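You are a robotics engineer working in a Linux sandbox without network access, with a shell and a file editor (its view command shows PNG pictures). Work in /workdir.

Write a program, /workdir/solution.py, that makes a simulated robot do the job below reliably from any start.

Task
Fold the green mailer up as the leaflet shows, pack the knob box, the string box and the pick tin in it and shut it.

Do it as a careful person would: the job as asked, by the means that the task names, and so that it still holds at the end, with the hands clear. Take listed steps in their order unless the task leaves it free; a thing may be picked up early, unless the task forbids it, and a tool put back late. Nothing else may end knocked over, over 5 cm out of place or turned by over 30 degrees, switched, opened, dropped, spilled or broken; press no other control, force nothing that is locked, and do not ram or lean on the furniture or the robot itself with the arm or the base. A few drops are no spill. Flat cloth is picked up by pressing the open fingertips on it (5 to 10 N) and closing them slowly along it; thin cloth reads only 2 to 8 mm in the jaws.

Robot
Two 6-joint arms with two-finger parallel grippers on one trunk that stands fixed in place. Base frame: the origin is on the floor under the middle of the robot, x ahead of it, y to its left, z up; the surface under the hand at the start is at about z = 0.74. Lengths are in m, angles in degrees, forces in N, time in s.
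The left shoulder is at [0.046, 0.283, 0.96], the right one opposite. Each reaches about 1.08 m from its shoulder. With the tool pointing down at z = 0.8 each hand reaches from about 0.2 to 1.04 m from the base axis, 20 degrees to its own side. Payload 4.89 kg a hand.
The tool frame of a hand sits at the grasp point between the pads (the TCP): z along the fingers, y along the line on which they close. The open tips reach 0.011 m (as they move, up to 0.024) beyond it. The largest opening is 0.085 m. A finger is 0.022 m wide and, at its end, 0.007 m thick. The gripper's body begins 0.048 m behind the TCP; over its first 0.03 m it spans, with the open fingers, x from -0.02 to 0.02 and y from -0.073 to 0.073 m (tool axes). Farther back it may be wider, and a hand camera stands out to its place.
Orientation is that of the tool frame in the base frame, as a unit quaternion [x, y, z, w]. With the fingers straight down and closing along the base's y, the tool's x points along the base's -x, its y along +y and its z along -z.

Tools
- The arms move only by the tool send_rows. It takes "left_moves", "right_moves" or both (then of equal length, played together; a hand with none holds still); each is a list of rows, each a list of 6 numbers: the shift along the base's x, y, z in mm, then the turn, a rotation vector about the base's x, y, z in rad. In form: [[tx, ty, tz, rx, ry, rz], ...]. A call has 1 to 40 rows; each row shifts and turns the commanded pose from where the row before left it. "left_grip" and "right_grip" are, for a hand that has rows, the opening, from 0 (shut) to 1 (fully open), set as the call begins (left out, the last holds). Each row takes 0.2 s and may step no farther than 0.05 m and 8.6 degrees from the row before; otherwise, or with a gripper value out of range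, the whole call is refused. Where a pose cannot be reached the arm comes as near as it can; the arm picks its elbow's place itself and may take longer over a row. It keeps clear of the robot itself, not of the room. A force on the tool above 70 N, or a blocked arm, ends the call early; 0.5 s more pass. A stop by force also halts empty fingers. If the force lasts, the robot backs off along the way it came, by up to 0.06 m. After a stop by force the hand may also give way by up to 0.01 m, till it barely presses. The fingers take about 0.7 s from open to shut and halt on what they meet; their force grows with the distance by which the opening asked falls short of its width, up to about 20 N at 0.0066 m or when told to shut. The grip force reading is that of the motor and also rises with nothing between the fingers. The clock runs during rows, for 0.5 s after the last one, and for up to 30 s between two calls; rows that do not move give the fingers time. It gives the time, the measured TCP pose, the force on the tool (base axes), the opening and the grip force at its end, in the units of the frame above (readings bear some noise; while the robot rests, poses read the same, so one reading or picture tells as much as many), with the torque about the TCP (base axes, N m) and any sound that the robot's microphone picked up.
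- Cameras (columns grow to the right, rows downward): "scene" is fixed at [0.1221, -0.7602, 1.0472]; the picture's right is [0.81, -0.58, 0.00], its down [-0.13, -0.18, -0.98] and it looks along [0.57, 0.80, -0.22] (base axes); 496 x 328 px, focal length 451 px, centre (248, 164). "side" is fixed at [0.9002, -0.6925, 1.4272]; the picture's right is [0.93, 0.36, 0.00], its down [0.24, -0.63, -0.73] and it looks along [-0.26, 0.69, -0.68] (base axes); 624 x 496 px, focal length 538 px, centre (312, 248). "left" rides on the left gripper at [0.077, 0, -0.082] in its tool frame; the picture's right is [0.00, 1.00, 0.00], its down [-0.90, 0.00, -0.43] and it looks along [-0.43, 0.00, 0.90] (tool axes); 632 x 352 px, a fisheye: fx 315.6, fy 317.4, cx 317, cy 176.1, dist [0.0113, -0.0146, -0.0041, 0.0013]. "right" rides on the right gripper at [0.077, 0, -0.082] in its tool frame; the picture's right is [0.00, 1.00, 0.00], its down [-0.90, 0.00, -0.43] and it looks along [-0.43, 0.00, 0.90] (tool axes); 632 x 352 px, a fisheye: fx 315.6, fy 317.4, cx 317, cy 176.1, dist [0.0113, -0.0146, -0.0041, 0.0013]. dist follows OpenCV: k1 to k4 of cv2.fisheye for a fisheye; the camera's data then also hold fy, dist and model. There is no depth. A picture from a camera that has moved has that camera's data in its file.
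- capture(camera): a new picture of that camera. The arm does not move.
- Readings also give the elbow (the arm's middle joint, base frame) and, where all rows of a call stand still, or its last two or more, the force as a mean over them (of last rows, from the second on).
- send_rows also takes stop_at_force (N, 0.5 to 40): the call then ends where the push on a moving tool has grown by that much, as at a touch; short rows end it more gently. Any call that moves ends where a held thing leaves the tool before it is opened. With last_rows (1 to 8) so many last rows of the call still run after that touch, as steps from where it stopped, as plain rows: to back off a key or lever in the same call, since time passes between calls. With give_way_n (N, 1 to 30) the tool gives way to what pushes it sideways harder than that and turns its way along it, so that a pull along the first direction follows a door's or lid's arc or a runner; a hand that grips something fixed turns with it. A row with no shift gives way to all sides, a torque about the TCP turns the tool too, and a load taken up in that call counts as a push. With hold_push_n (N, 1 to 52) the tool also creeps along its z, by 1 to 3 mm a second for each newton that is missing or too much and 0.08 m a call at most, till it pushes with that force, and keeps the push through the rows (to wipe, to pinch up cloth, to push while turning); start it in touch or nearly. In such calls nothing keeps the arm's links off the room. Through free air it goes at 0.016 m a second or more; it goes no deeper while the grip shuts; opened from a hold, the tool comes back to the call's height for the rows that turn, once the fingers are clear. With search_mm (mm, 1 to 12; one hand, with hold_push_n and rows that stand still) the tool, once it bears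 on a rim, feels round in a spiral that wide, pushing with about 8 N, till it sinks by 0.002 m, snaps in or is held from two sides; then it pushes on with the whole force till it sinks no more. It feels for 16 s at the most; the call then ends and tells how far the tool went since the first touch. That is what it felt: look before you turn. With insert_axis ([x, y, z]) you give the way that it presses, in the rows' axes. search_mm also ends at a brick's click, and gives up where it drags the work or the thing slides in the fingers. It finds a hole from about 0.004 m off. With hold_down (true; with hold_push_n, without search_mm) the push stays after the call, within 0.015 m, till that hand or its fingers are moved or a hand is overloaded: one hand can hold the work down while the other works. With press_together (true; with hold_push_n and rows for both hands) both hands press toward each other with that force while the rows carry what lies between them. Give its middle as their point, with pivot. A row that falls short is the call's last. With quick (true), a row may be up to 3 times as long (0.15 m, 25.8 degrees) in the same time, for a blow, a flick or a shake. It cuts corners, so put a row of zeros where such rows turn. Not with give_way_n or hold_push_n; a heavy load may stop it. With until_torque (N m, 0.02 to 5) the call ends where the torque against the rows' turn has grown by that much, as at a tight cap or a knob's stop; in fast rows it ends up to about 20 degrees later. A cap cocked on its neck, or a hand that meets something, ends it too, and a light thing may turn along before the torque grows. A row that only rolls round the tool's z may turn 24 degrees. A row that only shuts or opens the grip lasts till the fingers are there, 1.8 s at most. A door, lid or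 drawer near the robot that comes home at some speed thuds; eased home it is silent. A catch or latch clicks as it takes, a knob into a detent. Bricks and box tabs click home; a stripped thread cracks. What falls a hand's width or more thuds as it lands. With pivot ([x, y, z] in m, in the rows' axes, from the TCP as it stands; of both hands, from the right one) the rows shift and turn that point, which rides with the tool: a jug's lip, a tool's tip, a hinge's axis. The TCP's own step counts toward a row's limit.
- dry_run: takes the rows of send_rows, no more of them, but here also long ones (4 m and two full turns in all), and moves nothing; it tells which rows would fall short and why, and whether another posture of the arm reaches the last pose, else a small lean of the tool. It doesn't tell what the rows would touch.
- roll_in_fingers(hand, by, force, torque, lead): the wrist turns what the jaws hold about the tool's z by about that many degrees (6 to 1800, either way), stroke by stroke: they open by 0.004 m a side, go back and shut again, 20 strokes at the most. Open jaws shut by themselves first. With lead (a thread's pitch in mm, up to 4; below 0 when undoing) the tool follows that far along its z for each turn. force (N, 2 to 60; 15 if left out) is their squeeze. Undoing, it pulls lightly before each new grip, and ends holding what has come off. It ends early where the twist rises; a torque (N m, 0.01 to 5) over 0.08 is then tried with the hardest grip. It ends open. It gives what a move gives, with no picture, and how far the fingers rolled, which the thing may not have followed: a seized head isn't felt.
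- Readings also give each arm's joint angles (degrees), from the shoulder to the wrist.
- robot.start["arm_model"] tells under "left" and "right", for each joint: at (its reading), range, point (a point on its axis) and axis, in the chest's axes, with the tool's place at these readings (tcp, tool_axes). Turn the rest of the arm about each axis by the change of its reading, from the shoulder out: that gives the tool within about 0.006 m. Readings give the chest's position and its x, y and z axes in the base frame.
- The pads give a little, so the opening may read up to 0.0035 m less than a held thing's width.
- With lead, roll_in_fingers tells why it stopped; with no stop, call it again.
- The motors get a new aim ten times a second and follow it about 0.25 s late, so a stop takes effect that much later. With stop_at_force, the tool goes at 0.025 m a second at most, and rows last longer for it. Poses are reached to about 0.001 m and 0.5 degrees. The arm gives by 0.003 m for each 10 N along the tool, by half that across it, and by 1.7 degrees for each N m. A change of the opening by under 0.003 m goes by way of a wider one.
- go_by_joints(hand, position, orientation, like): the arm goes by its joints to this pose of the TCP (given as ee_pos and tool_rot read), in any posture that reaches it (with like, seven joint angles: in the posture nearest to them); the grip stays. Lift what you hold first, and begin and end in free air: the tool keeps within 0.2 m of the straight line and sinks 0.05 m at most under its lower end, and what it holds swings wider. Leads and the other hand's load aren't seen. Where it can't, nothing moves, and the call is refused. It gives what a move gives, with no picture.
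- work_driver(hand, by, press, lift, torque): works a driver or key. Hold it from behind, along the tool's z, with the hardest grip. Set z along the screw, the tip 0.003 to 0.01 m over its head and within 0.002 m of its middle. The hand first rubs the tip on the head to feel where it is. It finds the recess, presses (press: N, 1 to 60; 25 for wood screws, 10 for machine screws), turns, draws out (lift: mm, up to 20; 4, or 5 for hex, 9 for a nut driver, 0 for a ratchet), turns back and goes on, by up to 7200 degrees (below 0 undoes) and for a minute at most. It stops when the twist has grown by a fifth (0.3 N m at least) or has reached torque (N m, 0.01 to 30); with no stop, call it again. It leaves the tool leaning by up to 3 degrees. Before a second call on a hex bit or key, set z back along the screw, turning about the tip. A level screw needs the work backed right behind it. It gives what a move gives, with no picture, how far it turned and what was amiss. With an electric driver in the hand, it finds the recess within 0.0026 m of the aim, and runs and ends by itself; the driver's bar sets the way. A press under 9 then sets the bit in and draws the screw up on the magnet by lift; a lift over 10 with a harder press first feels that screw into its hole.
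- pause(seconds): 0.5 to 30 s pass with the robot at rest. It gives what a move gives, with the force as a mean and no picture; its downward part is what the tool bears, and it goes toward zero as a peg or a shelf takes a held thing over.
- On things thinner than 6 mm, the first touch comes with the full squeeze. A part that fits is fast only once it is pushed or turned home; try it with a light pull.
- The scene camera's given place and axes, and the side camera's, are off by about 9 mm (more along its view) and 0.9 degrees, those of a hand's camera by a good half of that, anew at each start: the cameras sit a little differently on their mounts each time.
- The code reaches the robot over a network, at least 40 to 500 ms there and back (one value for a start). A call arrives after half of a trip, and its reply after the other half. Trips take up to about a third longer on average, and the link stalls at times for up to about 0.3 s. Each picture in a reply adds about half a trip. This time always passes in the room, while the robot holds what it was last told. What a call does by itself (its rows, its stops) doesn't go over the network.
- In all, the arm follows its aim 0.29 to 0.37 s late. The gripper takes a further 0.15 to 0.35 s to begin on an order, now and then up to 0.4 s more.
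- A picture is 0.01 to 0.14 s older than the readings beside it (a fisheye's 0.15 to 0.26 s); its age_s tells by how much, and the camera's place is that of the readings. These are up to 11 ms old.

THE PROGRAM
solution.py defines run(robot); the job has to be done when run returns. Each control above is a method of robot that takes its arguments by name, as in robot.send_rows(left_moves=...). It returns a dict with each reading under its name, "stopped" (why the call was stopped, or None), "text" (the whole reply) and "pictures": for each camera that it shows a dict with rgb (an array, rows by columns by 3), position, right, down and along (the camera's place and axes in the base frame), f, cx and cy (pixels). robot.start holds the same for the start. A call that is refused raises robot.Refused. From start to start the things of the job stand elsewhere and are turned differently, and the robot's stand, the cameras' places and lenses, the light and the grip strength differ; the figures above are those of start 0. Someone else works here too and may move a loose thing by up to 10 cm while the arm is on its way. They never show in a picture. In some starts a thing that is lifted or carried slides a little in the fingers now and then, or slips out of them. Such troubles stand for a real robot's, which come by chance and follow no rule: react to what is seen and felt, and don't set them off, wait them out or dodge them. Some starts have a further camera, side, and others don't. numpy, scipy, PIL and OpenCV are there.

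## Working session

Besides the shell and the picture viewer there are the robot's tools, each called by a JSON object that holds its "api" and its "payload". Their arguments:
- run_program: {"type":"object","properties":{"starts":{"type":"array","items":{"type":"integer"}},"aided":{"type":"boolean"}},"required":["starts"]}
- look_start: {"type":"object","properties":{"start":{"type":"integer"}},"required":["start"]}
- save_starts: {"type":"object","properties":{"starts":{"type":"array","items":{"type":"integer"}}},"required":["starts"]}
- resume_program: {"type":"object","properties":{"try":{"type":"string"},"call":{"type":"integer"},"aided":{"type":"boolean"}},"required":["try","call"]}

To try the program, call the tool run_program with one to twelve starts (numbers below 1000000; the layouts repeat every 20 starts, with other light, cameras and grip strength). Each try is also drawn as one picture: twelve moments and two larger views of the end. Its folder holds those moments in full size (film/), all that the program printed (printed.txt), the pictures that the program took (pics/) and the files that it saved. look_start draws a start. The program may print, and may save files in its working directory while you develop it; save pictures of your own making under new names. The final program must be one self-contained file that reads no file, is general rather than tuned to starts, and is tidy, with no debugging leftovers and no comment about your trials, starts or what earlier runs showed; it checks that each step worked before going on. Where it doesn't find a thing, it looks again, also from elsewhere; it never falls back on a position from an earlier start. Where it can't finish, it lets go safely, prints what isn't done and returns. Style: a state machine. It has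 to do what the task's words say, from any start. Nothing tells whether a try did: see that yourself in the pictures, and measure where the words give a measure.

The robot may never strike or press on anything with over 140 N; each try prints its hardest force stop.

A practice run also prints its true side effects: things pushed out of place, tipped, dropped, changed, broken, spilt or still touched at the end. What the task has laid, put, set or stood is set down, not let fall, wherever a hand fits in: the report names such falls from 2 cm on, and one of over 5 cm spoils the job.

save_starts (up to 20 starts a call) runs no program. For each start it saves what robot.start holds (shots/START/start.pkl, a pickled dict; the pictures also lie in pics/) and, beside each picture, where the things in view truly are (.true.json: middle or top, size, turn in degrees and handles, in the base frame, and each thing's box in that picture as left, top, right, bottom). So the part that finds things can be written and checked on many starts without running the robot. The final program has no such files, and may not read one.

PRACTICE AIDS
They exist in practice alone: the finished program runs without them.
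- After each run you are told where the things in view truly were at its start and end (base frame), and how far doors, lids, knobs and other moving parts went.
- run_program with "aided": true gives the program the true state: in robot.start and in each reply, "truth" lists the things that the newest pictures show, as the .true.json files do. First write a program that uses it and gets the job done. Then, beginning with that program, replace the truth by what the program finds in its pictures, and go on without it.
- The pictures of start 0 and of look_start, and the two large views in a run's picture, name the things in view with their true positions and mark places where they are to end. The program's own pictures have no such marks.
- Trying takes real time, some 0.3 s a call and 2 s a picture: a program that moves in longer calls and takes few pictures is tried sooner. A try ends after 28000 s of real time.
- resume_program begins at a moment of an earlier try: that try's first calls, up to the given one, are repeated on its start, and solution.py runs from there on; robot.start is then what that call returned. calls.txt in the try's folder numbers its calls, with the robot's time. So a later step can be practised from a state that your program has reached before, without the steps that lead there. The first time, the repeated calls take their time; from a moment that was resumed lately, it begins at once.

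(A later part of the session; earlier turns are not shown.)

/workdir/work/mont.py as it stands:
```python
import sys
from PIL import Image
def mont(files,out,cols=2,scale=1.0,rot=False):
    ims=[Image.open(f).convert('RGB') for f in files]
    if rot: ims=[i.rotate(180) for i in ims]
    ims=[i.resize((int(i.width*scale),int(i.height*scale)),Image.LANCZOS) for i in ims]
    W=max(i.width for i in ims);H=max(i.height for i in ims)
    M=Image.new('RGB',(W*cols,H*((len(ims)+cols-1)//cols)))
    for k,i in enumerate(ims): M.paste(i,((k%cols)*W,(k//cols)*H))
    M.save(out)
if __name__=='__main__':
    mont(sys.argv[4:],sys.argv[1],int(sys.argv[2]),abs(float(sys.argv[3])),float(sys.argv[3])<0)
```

View /workdir/work/a.png

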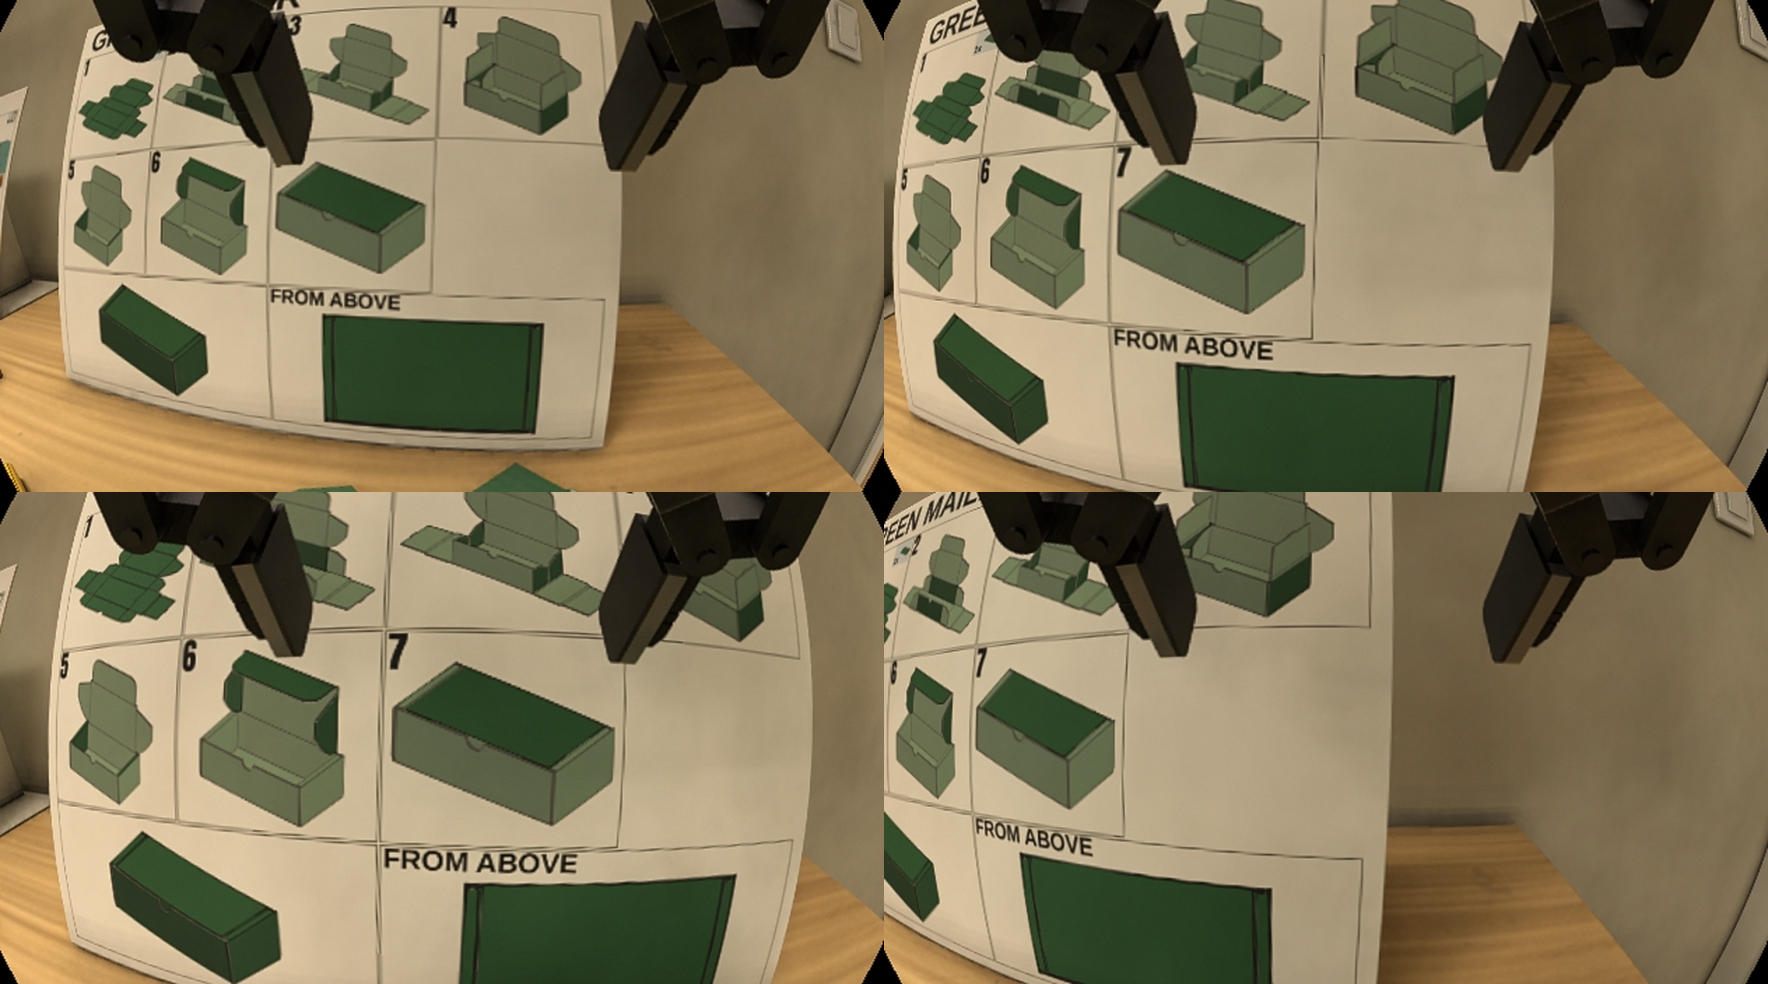

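View /workdir/work/b.png

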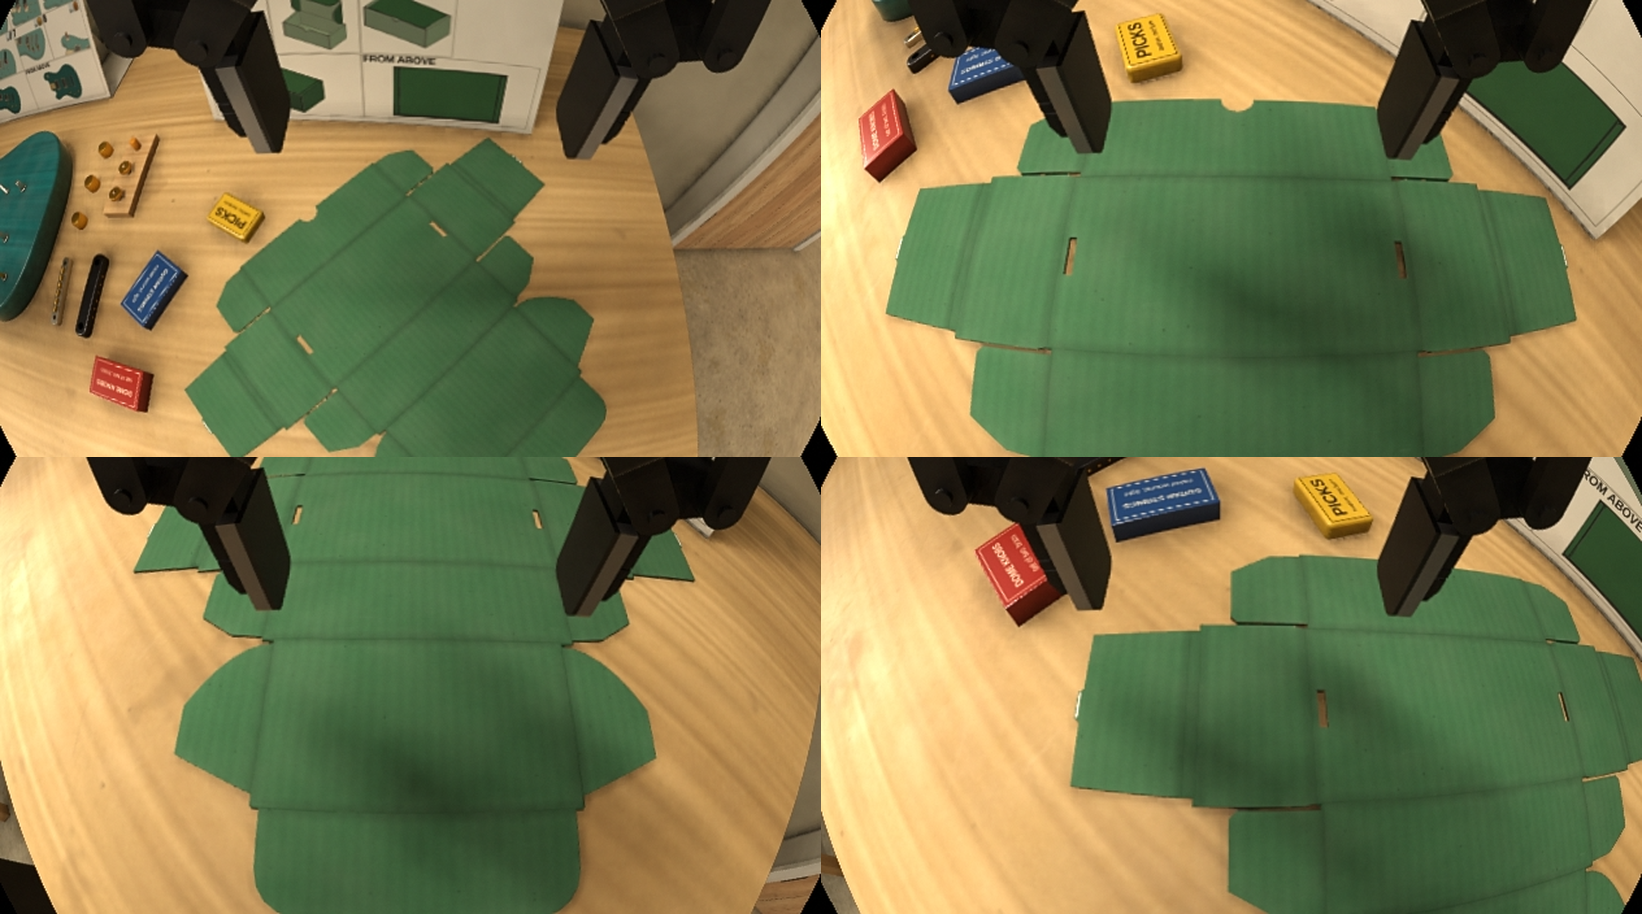

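```bash
cd /workdir; python3 -m pip list 2>/dev/null | head -40; which gcc g++ cc; cat > work/cam.py <<'E'
import json,numpy as np,cv2
from PIL import Image
def load(path):
    d=json.load(open(path.replace('.png','.json'))); d['rgb']=np.array(Image.open(path).convert('RGB')); return d
def proj(c,P):
    R=np.array([c['right'],c['down'],c['along']]); q=(np.asarray(P)-np.array(c['position']))@R.T
    if c.get('model')=='fisheye':
        r=np.hypot(q[...,0],q[...,1])+1e-12; t=np.arctan2(r,q[...,2]); k=c['dist']
        td=t*(1+k[0]*t**2+k[1]*t**4+k[2]*t**6+k[3]*t**8)
        return np.stack([c['cx']+c['f']*td*q[...,0]/r,c['cy']+c['fy']*td*q[...,1]/r],-1)
    return np.stack([c['cx']+c['f']*q[...,0]/q[...,2],c['cy']+c['f']*q[...,1]/q[...,2]],-1)
E
cat > work/rect.py <<'E'
import sys; sys.path.insert(0,'work')
from cam import *
a=np.radians(134);c0=np.array([.695,-.131,.743])
R=np.array([[np.cos(a),-np.sin(a),0],[np.sin(a),np.cos(a),0],[0,0,1]])
S=4
out=[]
for n,(x0,x1,y0,y1) in [('023',(-20,240,-130,130)),('021',(-20,160,30,290))]:
    c=load(f'runs/002_start0/pics/{n}_right.png')
    X,Y=np.meshgrid(np.arange(x0*S,x1*S)/S,np.arange(y1*S,y0*S,-1)/S)
    P=np.stack([X,Y,0*X],-1)/1000@R.T+c0
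    uv=proj(c,P).astype(np.float32)
    im=cv2.remap(c['rgb'],uv[...,0],uv[...,1],cv2.INTER_CUBIC)
    for x in range(x0,x1,20): cv2.putText(im,str(x),((x-x0)*S,12),0,.4,(255,255,255)); im[::6,(x-x0)*S]=255
    for y in range(y0+10,y1,20): cv2.putText(im,str(y),(0,(y1-y)*S),0,.4,(255,255,255)); im[(y1-y)*S,::6]=255
    out.append(im)
Image.fromarray(np.hstack(out)).save('work/a.png')
E
python3 work/rect.py; for s in 0 1 2 3 4 5 6 7; do cat shots/$s/pics/000_right.json | cut -c130-; echo; python3 -c "
from PIL import Image; print(Image.open('shots/$s/pics/000_right.png').size)"; done
```

```text
-0.9029], "f": 315.6, "cx": 317.0, "cy": 176.1, "fy": 317.4, "dist": [0.0113, -0.0146, -0.0041, 0.0013], "model": "fisheye", "age_s": 0.229}

(632, 352)
01, -0.9027], "f": 315.6, "cx": 317.0, "cy": 176.1, "fy": 317.4, "dist": [0.0113, -0.0146, -0.0041, 0.0013], "model": "fisheye", "age_s": 0.22}

(632, 352)
006, -0.9021], "f": 315.6, "cx": 317.0, "cy": 176.1, "fy": 317.4, "dist": [0.0113, -0.0146, -0.0041, 0.0013], "model": "fisheye", "age_s": 0.204}

(632, 352)
, -0.9029], "f": 315.6, "cx": 317.0, "cy": 176.1, "fy": 317.4, "dist": [0.0113, -0.0146, -0.0041, 0.0013], "model": "fisheye", "age_s": 0.192}

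(632, 352)
0004, -0.9031], "f": 315.6, "cx": 317.0, "cy": 176.1, "fy": 317.4, "dist": [0.0113, -0.0146, -0.0041, 0.0013], "model": "fisheye", "age_s": 0.223}

(632, 352)
, -0.9033], "f": 315.6, "cx": 317.0, "cy": 176.1, "fy": 317.4, "dist": [0.0113, -0.0146, -0.0041, 0.0013], "model": "fisheye", "age_s": 0.209}

(632, 352)
0002, -0.9032], "f": 315.6, "cx": 317.0, "cy": 176.1, "fy": 317.4, "dist": [0.0113, -0.0146, -0.0041, 0.0013], "model": "fisheye", "age_s": 0.194}

(632, 352)
0006, -0.9027], "f": 315.6, "cx": 317.0, "cy": 176.1, "fy": 317.4, "dist": [0.0113, -0.0146, -0.0041, 0.0013], "model": "fisheye", "age_s": 0.2}

(632, 352)which: no gcc in (/usr/local/sbin:/usr/local/bin:/usr/sbin:/usr/bin:/sbin:/bin)
which: no g++ in (/usr/local/sbin:/usr/local/bin:/usr/sbin:/usr/bin:/sbin:/bin)
which: no cc in (/usr/local/sbin:/usr/local/bin:/usr/sbin:/usr/bin:/sbin:/bin)
```

View /workdir/work/a.png

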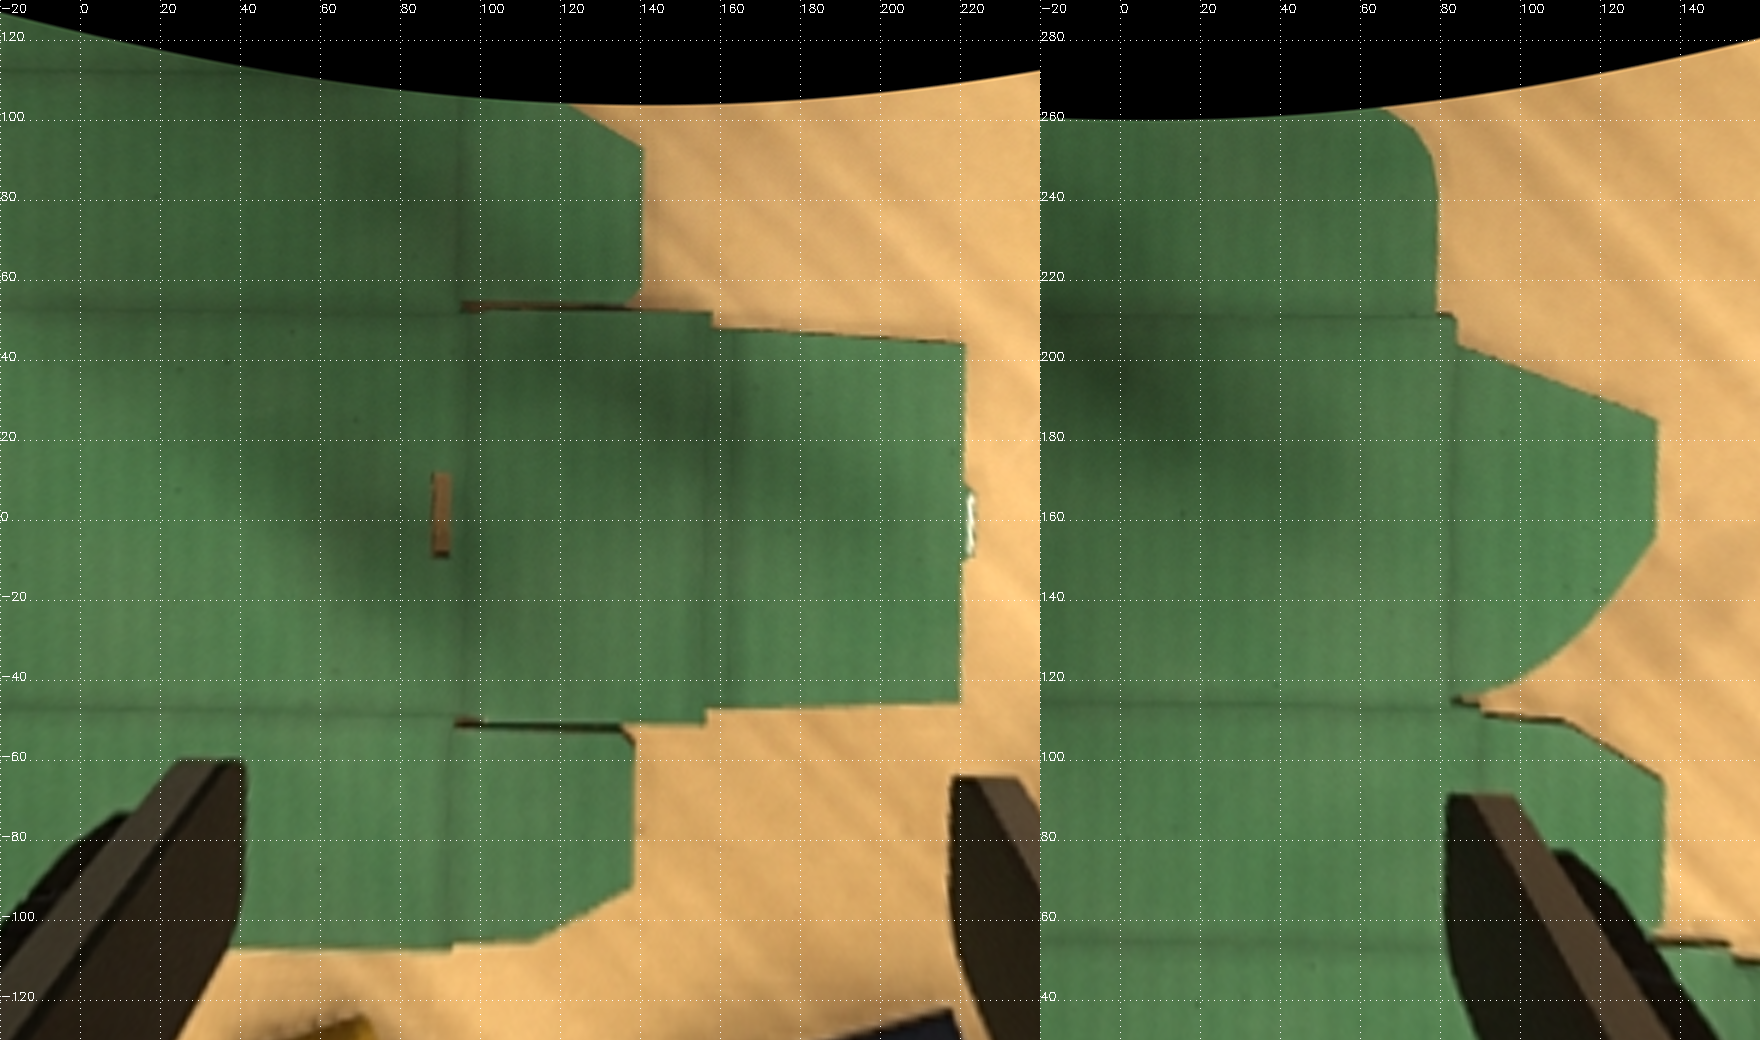

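```bash
cd /workdir; cat > work/top.py <<'E'
import sys; sys.path.insert(0,'work')
from cam import *
S=0.38
tiles=[]
for s in range(20):
    xs=np.arange(1250,150,-1/S);ys=np.arange(450,-750,-1/S)
    Y,X=np.meshgrid(ys,xs); P=np.stack([X,Y,0*X+741],-1)/1000
    acc=None
    for cam in ['side','scene']:
        c=load(f'shots/{s}/pics/000_{cam}.png'); uv=proj(c,P).astype(np.float32)
        im=cv2.remap(c['rgb'],uv[...,0],uv[...,1],cv2.INTER_LINEAR)
        im[((P-np.array(c['position']))@np.array(c['along']))<0]=0
        if acc is None: acc=im
        else:
            m=acc.sum(-1)==0; acc[m]=im[m]
    im=acc
    for x in range(200,1250,200): im[int((1250-x)*S),::4]=255; cv2.putText(im,str(x),(0,int((1250-x)*S)),0,.35,(255,255,0))
    for y in range(-600,450,200): im[::4,int((450-y)*S)]=255; cv2.putText(im,str(y),(int((450-y)*S),10),0,.35,(255,255,0))
    cv2.putText(im,str(s),(30,50),0,1,(255,0,255),2)
    tiles.append(im)
Image.fromarray(np.vstack([np.hstack(tiles[i*4:i*4+4]) for i in range(5)])).save('work/a.png')
E
python3 work/top.py
```

```text
(no output)
```

View /workdir/work/a.png

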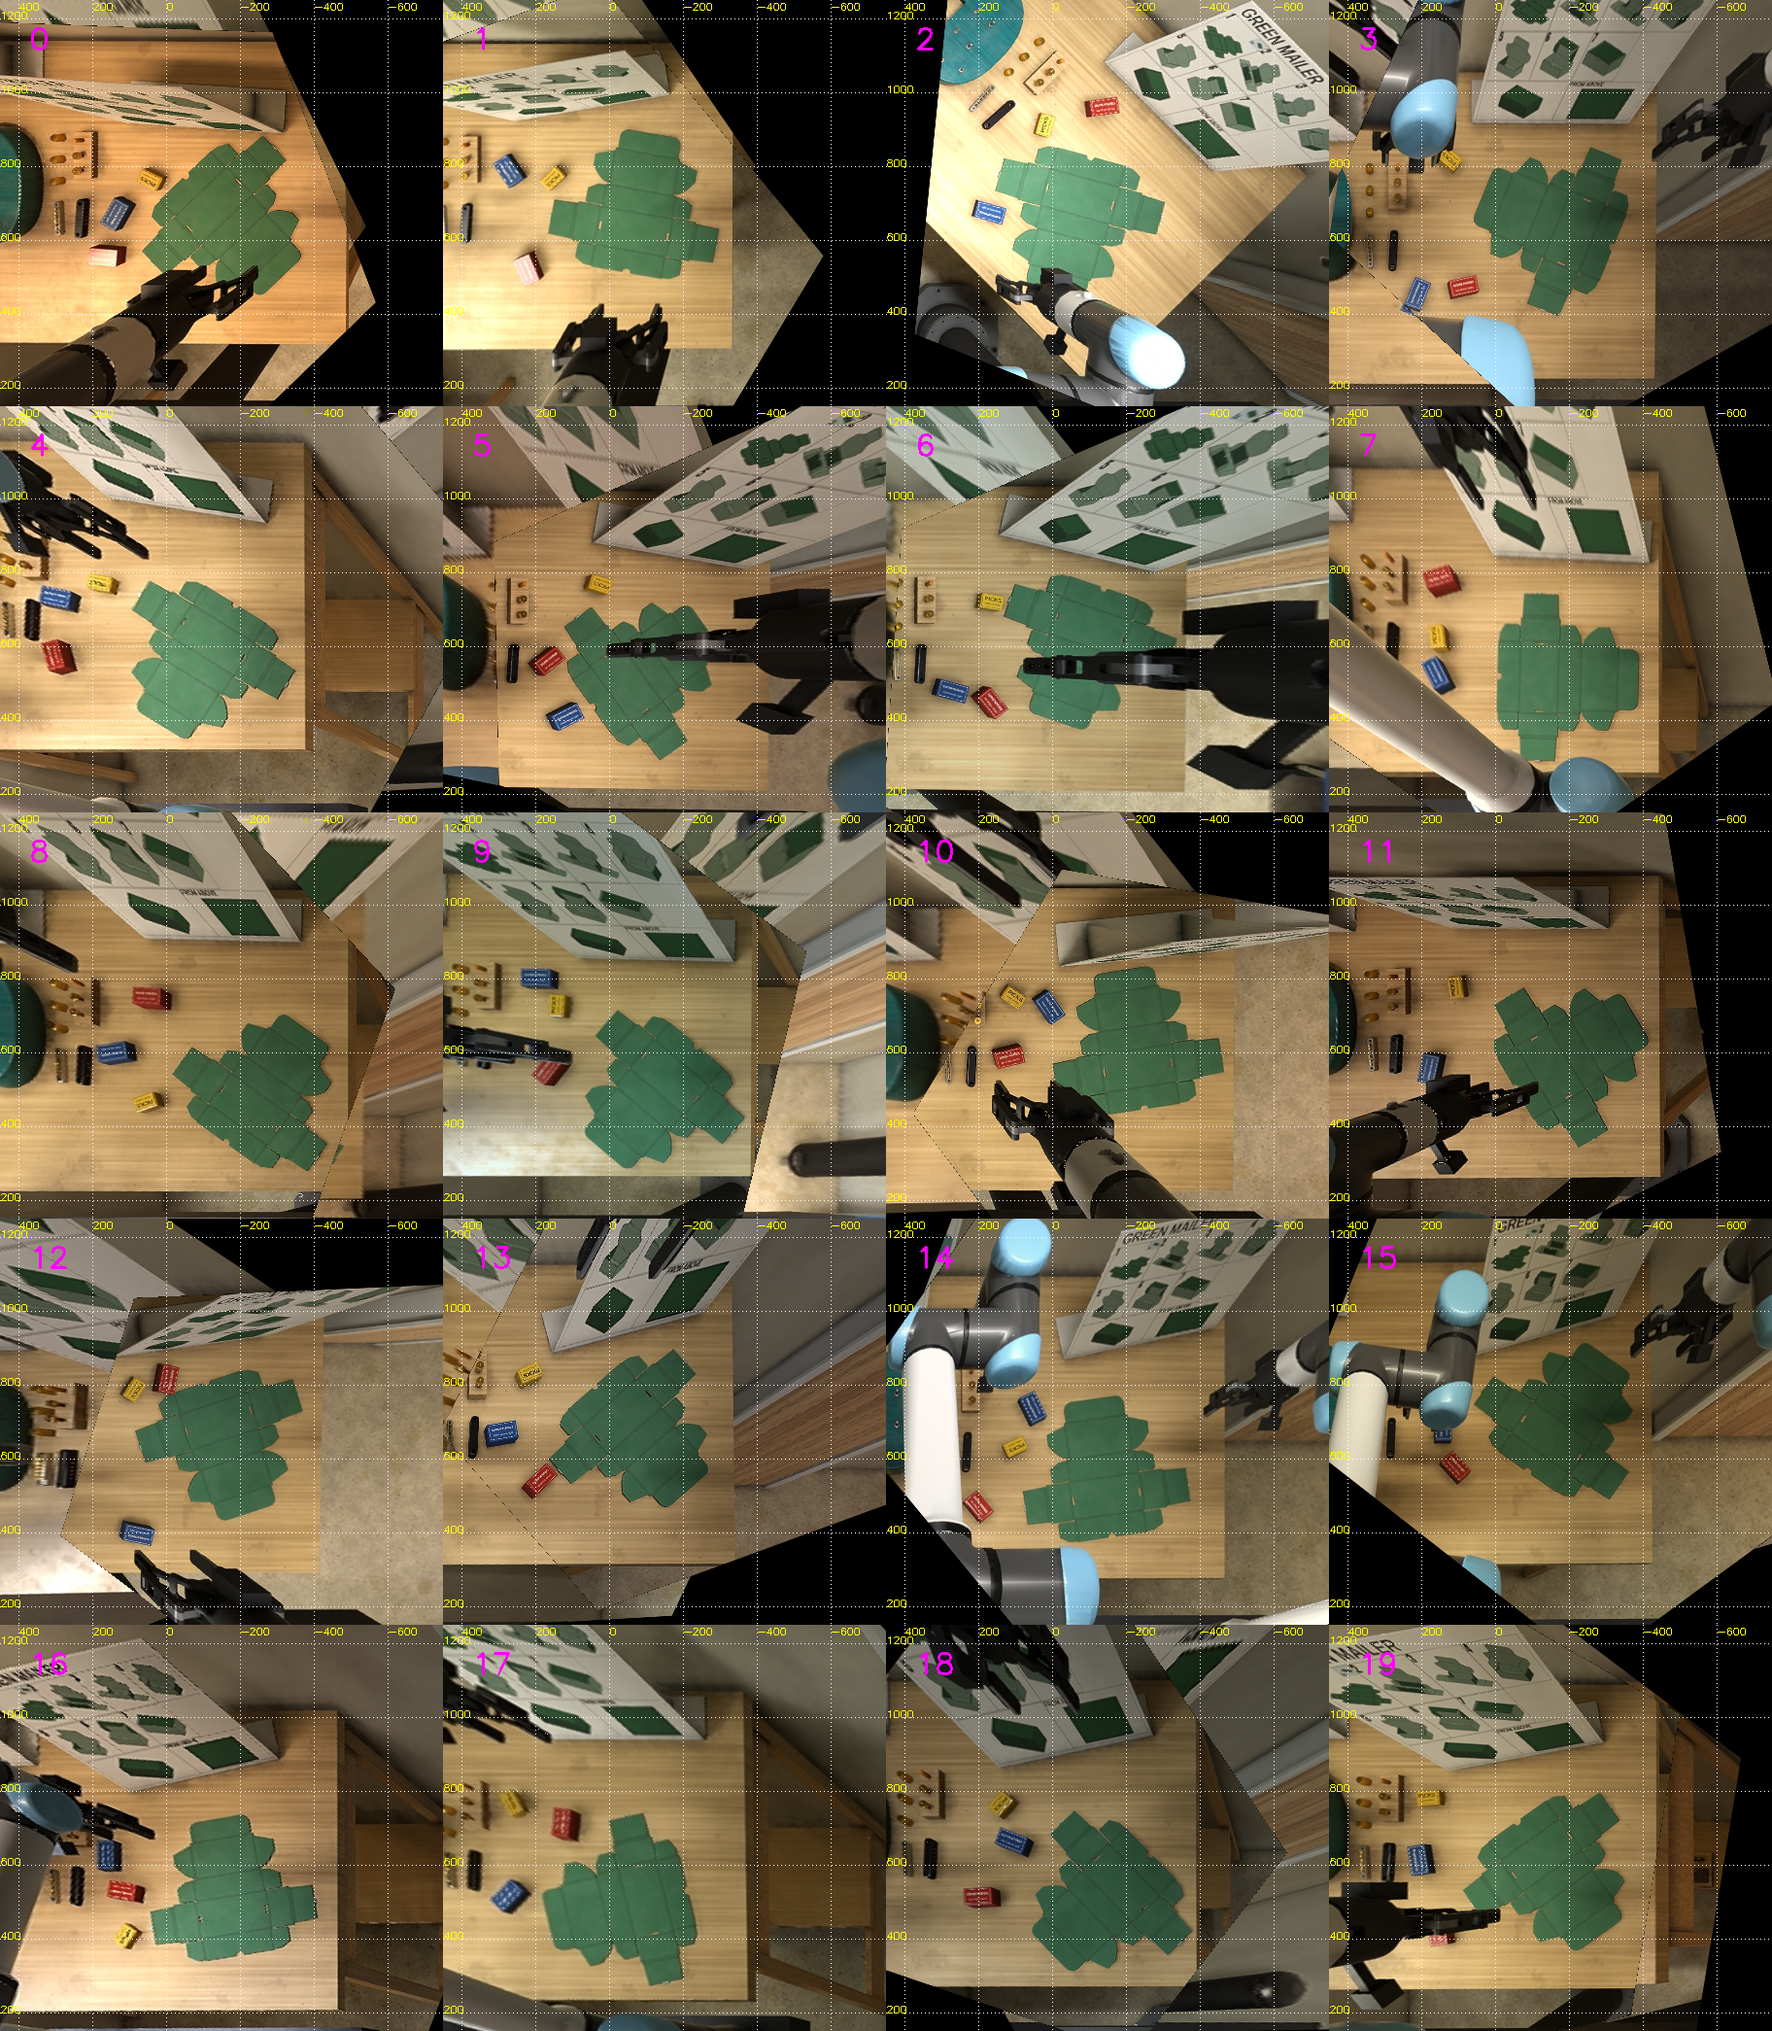

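```bash
cd /workdir; cat > work/lib0.py <<'E'
import numpy as np
from scipy.spatial.transform import Rotation as Rot
np.set_printoptions(precision=1,suppress=True,linewidth=200)
TIP=24.0
def unit(v): v=np.array(v,float); return v/np.linalg.norm(v)
def ori(lean=(0,0),cam=(0,-1)):
    """lean: degrees the body leans toward mailer x,y ; cam: direction of tool x"""
    l=np.array([lean[0],lean[1],0.]); c=unit([cam[0],cam[1],0]); z=np.array([0,0,-1.])
    R=Rot.from_matrix(np.array([c,np.cross(z,c),z]).T)
    return Rot.from_rotvec(np.radians(np.cross([0,0,1],l)))*R
SH={'front wall':'F','back wall':'B','lid':'LID','tuck flap':'TF','left lid wing':'lW','right lid wing':'rW','left front ear':'lFE','right front ear':'rFE','left back ear':'lBE','right back ear':'rBE','left outer wall':'lO','right outer wall':'rO','left wall top':'lT','right wall top':'rT','left inner wall':'lI','right inner wall':'rI'}
class Rig:
    def __init__(s,robot):
        s.r=robot; s.last=robot.start; s.cmd={}; s.ang={}; s.things={}
        s.o=None
        for h in ('left','right'): s.sync(h)
        s.truth(robot.start,True)
        if s.o is None: s.look('side',True)
    def sync(s,h):
        s.cmd[h]=s.meas(h)
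    def meas(s,h):
        return np.array(s.last[h+'_ee_pos'])*1000,Rot.from_quat(s.last[h+'_tool_rot'])
    def truth(s,r,upd=False):
        a={}; m=''
        for t in r.get('truth',[]):
            s.things[t['name']]=t
            if t['name']=='green mailer':
                c=np.array(t['centre'])*1000
                if upd: s.o=np.array([c[0],c[1],740.]); s.yaw=t['yaw']; s.M=Rot.from_euler('z',t['yaw'],degrees=True)
                m=f"M{s.M.inv().apply(c-s.o)} yaw {t['yaw']} tilt {t['tilt']}"
            elif t['name'][13:] in SH: a[SH[t['name'][13:]]]=t['now']
        s.ang.update(a)
        print('  T',r.get('clock',''),m,' '.join(f'{k}={a[k]:.0f}' for k in SH.values() if k in a))
    def look(s,cam,upd=False):
        r=s.r.capture(camera=cam); s.truth(r,upd); return r
    def tip(s,h,cmd=False):
        p,R=s.cmd[h] if cmd else s.meas(h)
        return s.M.inv().apply(p+R.apply([0,0,TIP])-s.o)
    def rot(s,h): return s.M.inv()*s.cmd[h][1]
    def force(s,h): return s.M.inv().apply(s.last.get(h+'_mean force',s.last[h+'_force']))
    def world(s,p,R):
        R=s.M*R; return s.o+s.M.apply(p)-R.apply([0,0,TIP]),R
    def move(s,left=None,right=None,step=30,rstep=7,rest=2,tag='',**kw):
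        """paths: lists of (tip point, orientation or None) in mailer frame"""
        P={h:(w if isinstance(w,list) else [w]) for h,w in (('left',left),('right',right)) if w is not None}
        cur={h:(s.tip(h,True),s.rot(h)) for h in P}; seq={h:[] for h in P}
        for i in range(max(len(w) for w in P.values())):
            tg={}
            for h,w in P.items():
                p,R=w[min(i,len(w)-1)]; tg[h]=(cur[h][0] if p is None else np.array(p,float),cur[h][1] if R is None else R)
            n=max(int(np.ceil(max(np.linalg.norm(tg[h][0]-cur[h][0])/step,np.degrees((tg[h][1]*cur[h][1].inv()).magnitude())/rstep,1e-3)-1e-6)) for h in P)
            for h in P:
                w=(tg[h][1]*cur[h][1].inv()).as_rotvec()
                for k in range(1,n+1): seq[h].append(s.world(cur[h][0]+(tg[h][0]-cur[h][0])*k/n,Rot.from_rotvec(w*k/n)*cur[h][1]))
            cur=tg
        rows={}
        for h in P:
            q=[s.cmd[h]]+seq[h]
            rows[h]=[list(map(float,np.r_[b[0]-a[0],(b[1]*a[1].inv()).as_rotvec()])) for a,b in zip(q,q[1:])]+[[0.]*6]*rest
            s.cmd[h]=q[-1]
        n=len(rows[h])
        for i in range(0,n,40):
            s.last=s.r.send_rows(**{h+'_moves':rows[h][i:i+40] for h in P},**kw)
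            if s.last['stopped']: break
        if s.last['stopped'] or 'hold_push_n' in kw or 'give_way_n' in kw:
            for h in P: s.sync(h)
        s.show(tag,P)
        return s.last
    def show(s,tag,hands=('left','right')):
        known=('left','right','chest','clock')
        extra=[l for l in s.last['text'].split('\n') if not l.startswith(known)]
        print(f"{s.r._n if isinstance(s.r._n,int) else ''} {tag}",*[f"{h[0].upper()}{s.tip(h)} F{s.force(h)} w{s.last[h+'_gripper_width']*1000:.1f}" if h in hands else f"({h[0]} F{s.force(h)})" for h in ('left','right')],*extra)
    def pause(s,t,tag='pause'):
        s.last=s.r.pause(seconds=t); s.show(tag)
    def rel(s,h,d,**kw): return s.move(**{h:(s.tip(h,True)+np.array(d),None)},**kw)
E
cat > work/e1.py <<'E'
def run(robot):
    g=Rig(robot)
    OL=ori((-25,0)); OR=ori((10,0))
    g.move(left=([-70,0,60],OL),right=([50,-125,60],ori()),left_grip=0,right_grip=0,tag='above')
    g.move(left=([-70,0,12],OL),right=([50,-125,6],None),tag='near')
    g.rel('left',[0,0,-15],step=1,stop_at_force=4,tag='touch')
    g.pause(0.6)
    for i in range(3): g.rel('left',[0,0,-1.3],tag='press',rest=3)
    for i in range(9):
        g.rel('right',[0,0,-1],tag='down',rest=3)
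        if g.force('right')[2]>2.5: break
    g.rel('right',[0,0,g.force('right')[2]*0.3+0.4],tag='up',rest=3)
    for i in range(12):
        g.rel('right',[0,0.7,0],tag='in',rest=3)
        if g.force('right')[1]<-4: break
    p0=g.tip('right',True); L=60.2
    def arc(a): a=np.radians(a); return (p0+[0,L*(1-np.cos(a))-1.5*np.sin(a),L*np.sin(a)],None)
    for a in (3,8,15,30,45,60):
        g.move(right=[arc(b) for b in np.linspace(locals().get('a0',0),a,5)[1:]],rest=3,tag=f'arc{a}'); a0=a
        if a in (8,30,60): g.look('right')
    g.look('side')
E
cat work/lib0.py work/e1.py > solution.py
```

```text
(no output)
```

{"api": "run_program", "payload": {"starts": [14], "aided": true}}

```text
start 14: the program ran to its end; ended at 65 s after 34 calls; force stops 0; side effects: parts box is still touched; picture: runs/003_start14/film.png
truly, at the start (base frame, m): green mailer middle [0.493, -0.163, 0.741], turned -82.0 degrees; knob box middle [0.46, 0.192, 0.751], turned -141.0 degrees; green mailer inside top [0.497, -0.163, 0.743], turned -82.0 degrees; string box middle [0.725, 0.044, 0.749], turned 26.0 degrees; pick tin middle [0.621, 0.091, 0.748], turned 115.0 degrees; green mailer right back ear middle [0.589, -0.268, 0.741], turned to 0.0 degrees (shut 90.0, open 0.0); green mailer right wall top middle [0.516, -0.324, 0.741], turned to -0.0 degrees (shut 90.0, open 0.0); green mailer right outer wall middle [0.511, -0.291, 0.741], turned to -0.0 degrees (shut 90.0, open 0.0); green mailer right lid wing middle [0.669, -0.248, 0.741], turned to 0.0 degrees (shut 90.0, open 0.0); green mailer right inner wall middle [0.521, -0.357, 0.741], turned to -0.0 degrees (shut 90.0, open 0.0); green mailer back wall middle [0.574, -0.151, 0.741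], turned to -0.0 degrees (shut 90.0, open 0.0); green mailer right front ear middle [0.43, -0.291, 0.741], turned to -0.0 degrees (shut 90.0, open 0.0); green mailer lid middle [0.653, -0.14, 0.741], turned to -0.0 degrees (shut 90.0, open 0.0); saddle bridge middle [0.61, 0.283, 0.747], turned -87.0 degrees; tailpiece middle [0.61, 0.22, 0.746], turned -93.0 degrees; dome knob middle [0.71, 0.283, 0.749], turned -90.0 degrees
truly, at the end (base frame, m): green mailer middle [0.494, -0.164, 0.741], turned -81.0 degrees; knob box middle [0.46, 0.192, 0.751], turned -141.0 degrees; green mailer inside top [0.498, -0.163, 0.743], turned -81.0 degrees; string box middle [0.725, 0.044, 0.749], turned 26.0 degrees; pick tin middle [0.621, 0.091, 0.748], turned 115.0 degrees; green mailer left outer wall middle [0.475, -0.036, 0.741], turned to 0.0 degrees (shut 90.0, open 0.0); green mailer left wall top middle [0.47, -0.003, 0.742], turned to -0.0 degrees (shut 90.0, open 0.0); green mailer front wall middle [0.413, -0.176, 0.742], turned to 1.2 degrees (shut 90.0, open 0.0); green mailer left back ear middle [0.556, -0.035, 0.742], turned to 0.0 degrees (shut 90.0, open 0.0); green mailer left front ear middle [0.397, -0.059, 0.742], turned to 0.0 degrees (shut 90.0, open 0.0); green mailer right front ear middle [0.432, -0.292, 0.742], turned to -0.0 degrees (shut 90.0, open 0.0); green mailer back wall middle [0.575, -0.151, 0.741], turned to 0.0 degrees (shut 90.0, open 0.0); green mailer left inner wall middle [0.465, 0.03, 0.742], turned to -0.0 degrees (shut 90.0, open 0.0); green mailer right outer wall middle [0.513, -0.291, 0.741], turned to -0.0 degrees (shut 90.0, open 0.0); green mailer left lid wing middle [0.638, -0.031, 0.741], turned to 0.0 degrees (shut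 90.0, open 0.0); green mailer right wall top middle [0.519, -0.325, 0.742], turned to -0.0 degrees (shut 90.0, open 0.0)
truly, parts that move: green mailer right back ear turns from 90 (shut) to 0 (open) degrees: 0 at the start, 0 to 0 on the way, 0 at the end; green mailer right wall top turns from 90 (shut) to 0 (open) degrees: -0 at the start, -0 to -0 on the way, -0 at the end; green mailer right outer wall turns from 90 (shut) to 0 (open) degrees: -0 at the start, -0 to -0 on the way, -0 at the end; green mailer right lid wing turns from 90 (shut) to 0 (open) degrees: 0 at the start, 0 to 0 on the way, 0 at the end; green mailer right inner wall turns from 90 (shut) to 0 (open) degrees: -0 at the start, -0 to -0 on the way, -0 at the end; green mailer back wall turns from 90 (shut) to 0 (open) degrees: -0 at the start, -0 to -0 on the way, 0 at the end; green mailer right front ear turns from 90 (shut) to 0 (open) degrees: -0 at the start, -0 to -0 on the way, -0 at the end; green mailer lid turns from 90 (shut) to 0 (open) degrees: -0 at the start, -0 to -0 on the way, -0 at the end
on the row's line, as far along as the tool got
5 pause L[-70.3   0.8   4.4] F[0.3 0.2 1.1] w0.0 R[  49.5 -128.4    5. ] F[ 0.1 -0.  -0.1] w0.0
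6 press L[-69.9   1.3   4.2] F[-0.9 -0.5  2.5] w0.0 (r F[-0.1 -0.  -0.2])
7 press L[-69.9   1.3   4. ] F[-0.2 -0.5  4.6] w0.0 (r F[ 0.2 -0.1  0.1])
8 press L[-70.1   1.4   3.7] F[-1.  -1.3  8.2] w0.0 (r F[-0.   0.2  0.1])
9 down (l F[-0.9 -1.4  8.8]) R[  49.4 -128.7    4.2] F[-0.2  0.   0. ] w0.0
10 down (l F[-1.2 -1.3  8.5]) R[  49.  -127.9    3.3] F[-0.3 -0.1 -0.1] w0.0
11 down (l F[-1.1 -1.5  8.3]) R[  48.7 -128.2    2.2] F[-0.2  0.2  0.1] w0.0
12 down (l F[-1.1 -1.2  8.5]) R[  50.3 -128.2    1.3] F[ 0.1 -0.2 -0.3] w0.0
13 down (l F[-1.1 -1.1  8.3]) R[  49.8 -127.6    0.3] F[ 0.1 -0.1 -0.1] w0.0
14 down (l F[-0.8 -1.3  8.6]) R[  49.9 -128.2    0. ] F[0.  0.1 2.2] w0.0
15 down (l F[-1.1 -0.9  8.2]) R[  49.9 -128.2   -0.1] F[-0.1 -0.5  5.7] w0.0
16 up (l F[-0.8 -1.   8.3]) R[  50.6 -129.2    0. ] F[-0.1  0.2  0.4] w0.0
17 in (l F[-0.7 -0.9  8.5]) R[  50.7 -127.9    1. ] F[ 0.1 -0.   0. ] w0.0
18 in (l F[-0.8 -0.7  8.2]) R[  50.1 -127.1    1.2] F[-0.2  0.1  0.1] w0.0
19 in (l F[-0.6 -0.9  8.3]) R[  49.6 -126.6   -0.1] F[-0.1 -0.1 -0.1] w0.0
20 in (l F[-0.8 -0.9  8.2]) R[  49.9 -125.2    0.4] F[ 0.1 -0.1 -0. ] w0.0
21 in (l F[-0.5 -0.8  8.3]) R[  49.2 -124.4   -0.2] F[ 0.3 -0.3  1.9] w0.0
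22 in (l F[-0.6 -1.   8.5]) R[  50.  -124.2    0. ] F[0.  0.  0.2] w0.0
23 in (l F[-0.8 -1.1  8.3]) R[  50.  -124.1    0. ] F[ 0.4 -0.1  0.3] w0.0
24 in (l F[-0.4 -0.8  7.9]) R[  50.1 -123.3   -0.1] F[-0.2 -2.2  2.5] w0.0
25 in (l F[-0.4 -0.5  8.2]) R[  50.3 -123.    -0.1] F[-0.3 -4.3  3.3] w0.0
26 arc3 (l F[-0.6 -0.3  8.2]) R[  49.6 -122.3    3.6] F[ 0.3 -1.4 -0.5] w0.0
27 arc8 (l F[-0.3 -0.1  8.1]) R[  49.6 -122.     9. ] F[-0.   0.  -0.2] w0.0
  T  M[1.1 0.9 1. ] yaw -81.0 tilt 0 F=1 B=0 lW=0 lFE=0 rFE=-0 lBE=0 lO=0 rO=-0 lT=-0 rT=-0 lI=-0
29 arc15 (l F[-0.3  0.1  8.2]) R[  49.9 -120.6   15.2] F[ 0.1  0.  -0.2] w0.0
30 arc30 (l F[-0.4  0.2  8.1]) R[  49.6 -116.    29.8] F[ 0.2 -0.  -0.1] w0.0
  T  M[1.1 0.9 1. ] yaw -81.0 tilt 0 F=1 B=0 lW=0 lFE=0 rFE=-0 lBE=0 lO=0 rO=-0 lT=-0 rT=-0 lI=-0
32 arc45 (l F[-0.3  0.   7.8]) R[  48.8 -105.2   42.8] F[0.1 0.2 0.1] w0.0
33 arc60 (l F[-0.1  0.1  8.2]) R[ 48.9 -93.2  52.4] F[ 0.1 -0.1 -0.1] w0.0
  T  M[1.1 0.9 1. ] yaw -81.0 tilt 0 F=1 B=0 lW=0 lFE=0 rFE=-0 lBE=0 lO=0 rO=-0 lT=-0 rT=-0 lI=-0
  T  M[1.1 0.9 1. ] yaw -81.0 tilt 0 F=1 B=0 lW=0 lFE=0 rFE=-0 lBE=0 lO=0 rO=-0 lT=-0 rT=-0 lI=-0
```

```bash
cd /workdir; head -8 runs/003_start14/printed.txt; ls runs/003_start14/pics/*.png; P=runs/003_start14; python3 work/mont.py work/a.png 2 1.2 $(ls $P/pics/*right.png | sed -n 2p) $(ls $P/pics/*side.png | tail -1) $P/film/08* $P/film/11*
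```

```text
  T 0.0 M[0. 0. 1.] yaw -82.0 tilt 0 B=-0 LID=-0 rW=0 rFE=-0 rBE=0 rO=-0 rT=-0 rI=-0
2 above L[-69.5  -2.3  60.8] F[ 0.5 -0.2  0. ] w0.0 R[  50.  -126.1   61.2] F[-0.2  0.1  0. ] w0.0
3 near L[-70.9   0.2  10.4] F[ 0.3  0.2 -0.1] w0.0 R[  49.5 -128.4    4.9] F[ 0.   0.2 -0.2] w0.0
4 touch L[-70.3   0.8   4.4] F[-0.5  0.4  0.2] w0.0 (r F[-0.3  0.7  0.2]) stopped in row 11 (left hand): the force on the tool changed by as much as was asked; the commanded pose now lies on the row's line, as far along as the tool got
5 pause L[-70.3   0.8   4.4] F[0.3 0.2 1.1] w0.0 R[  49.5 -128.4    5. ] F[ 0.1 -0.  -0.1] w0.0
6 press L[-69.9   1.3   4.2] F[-0.9 -0.5  2.5] w0.0 (r F[-0.1 -0.  -0.2])
7 press L[-69.9   1.3   4. ] F[-0.2 -0.5  4.6] w0.0 (r F[ 0.2 -0.1  0.1])
8 press L[-70.1   1.4   3.7] F[-1.  -1.3  8.2] w0.0 (r F[-0.   0.2  0.1])
runs/003_start14/pics/000_left.png
runs/003_start14/pics/000_right.png
runs/003_start14/pics/000_scene.png
runs/003_start14/pics/000_side.png
runs/003_start14/pics/036_right.png
runs/003_start14/pics/040_right.png
runs/003_start14/pics/044_right.png
runs/003_start14/pics/045_side.png
```

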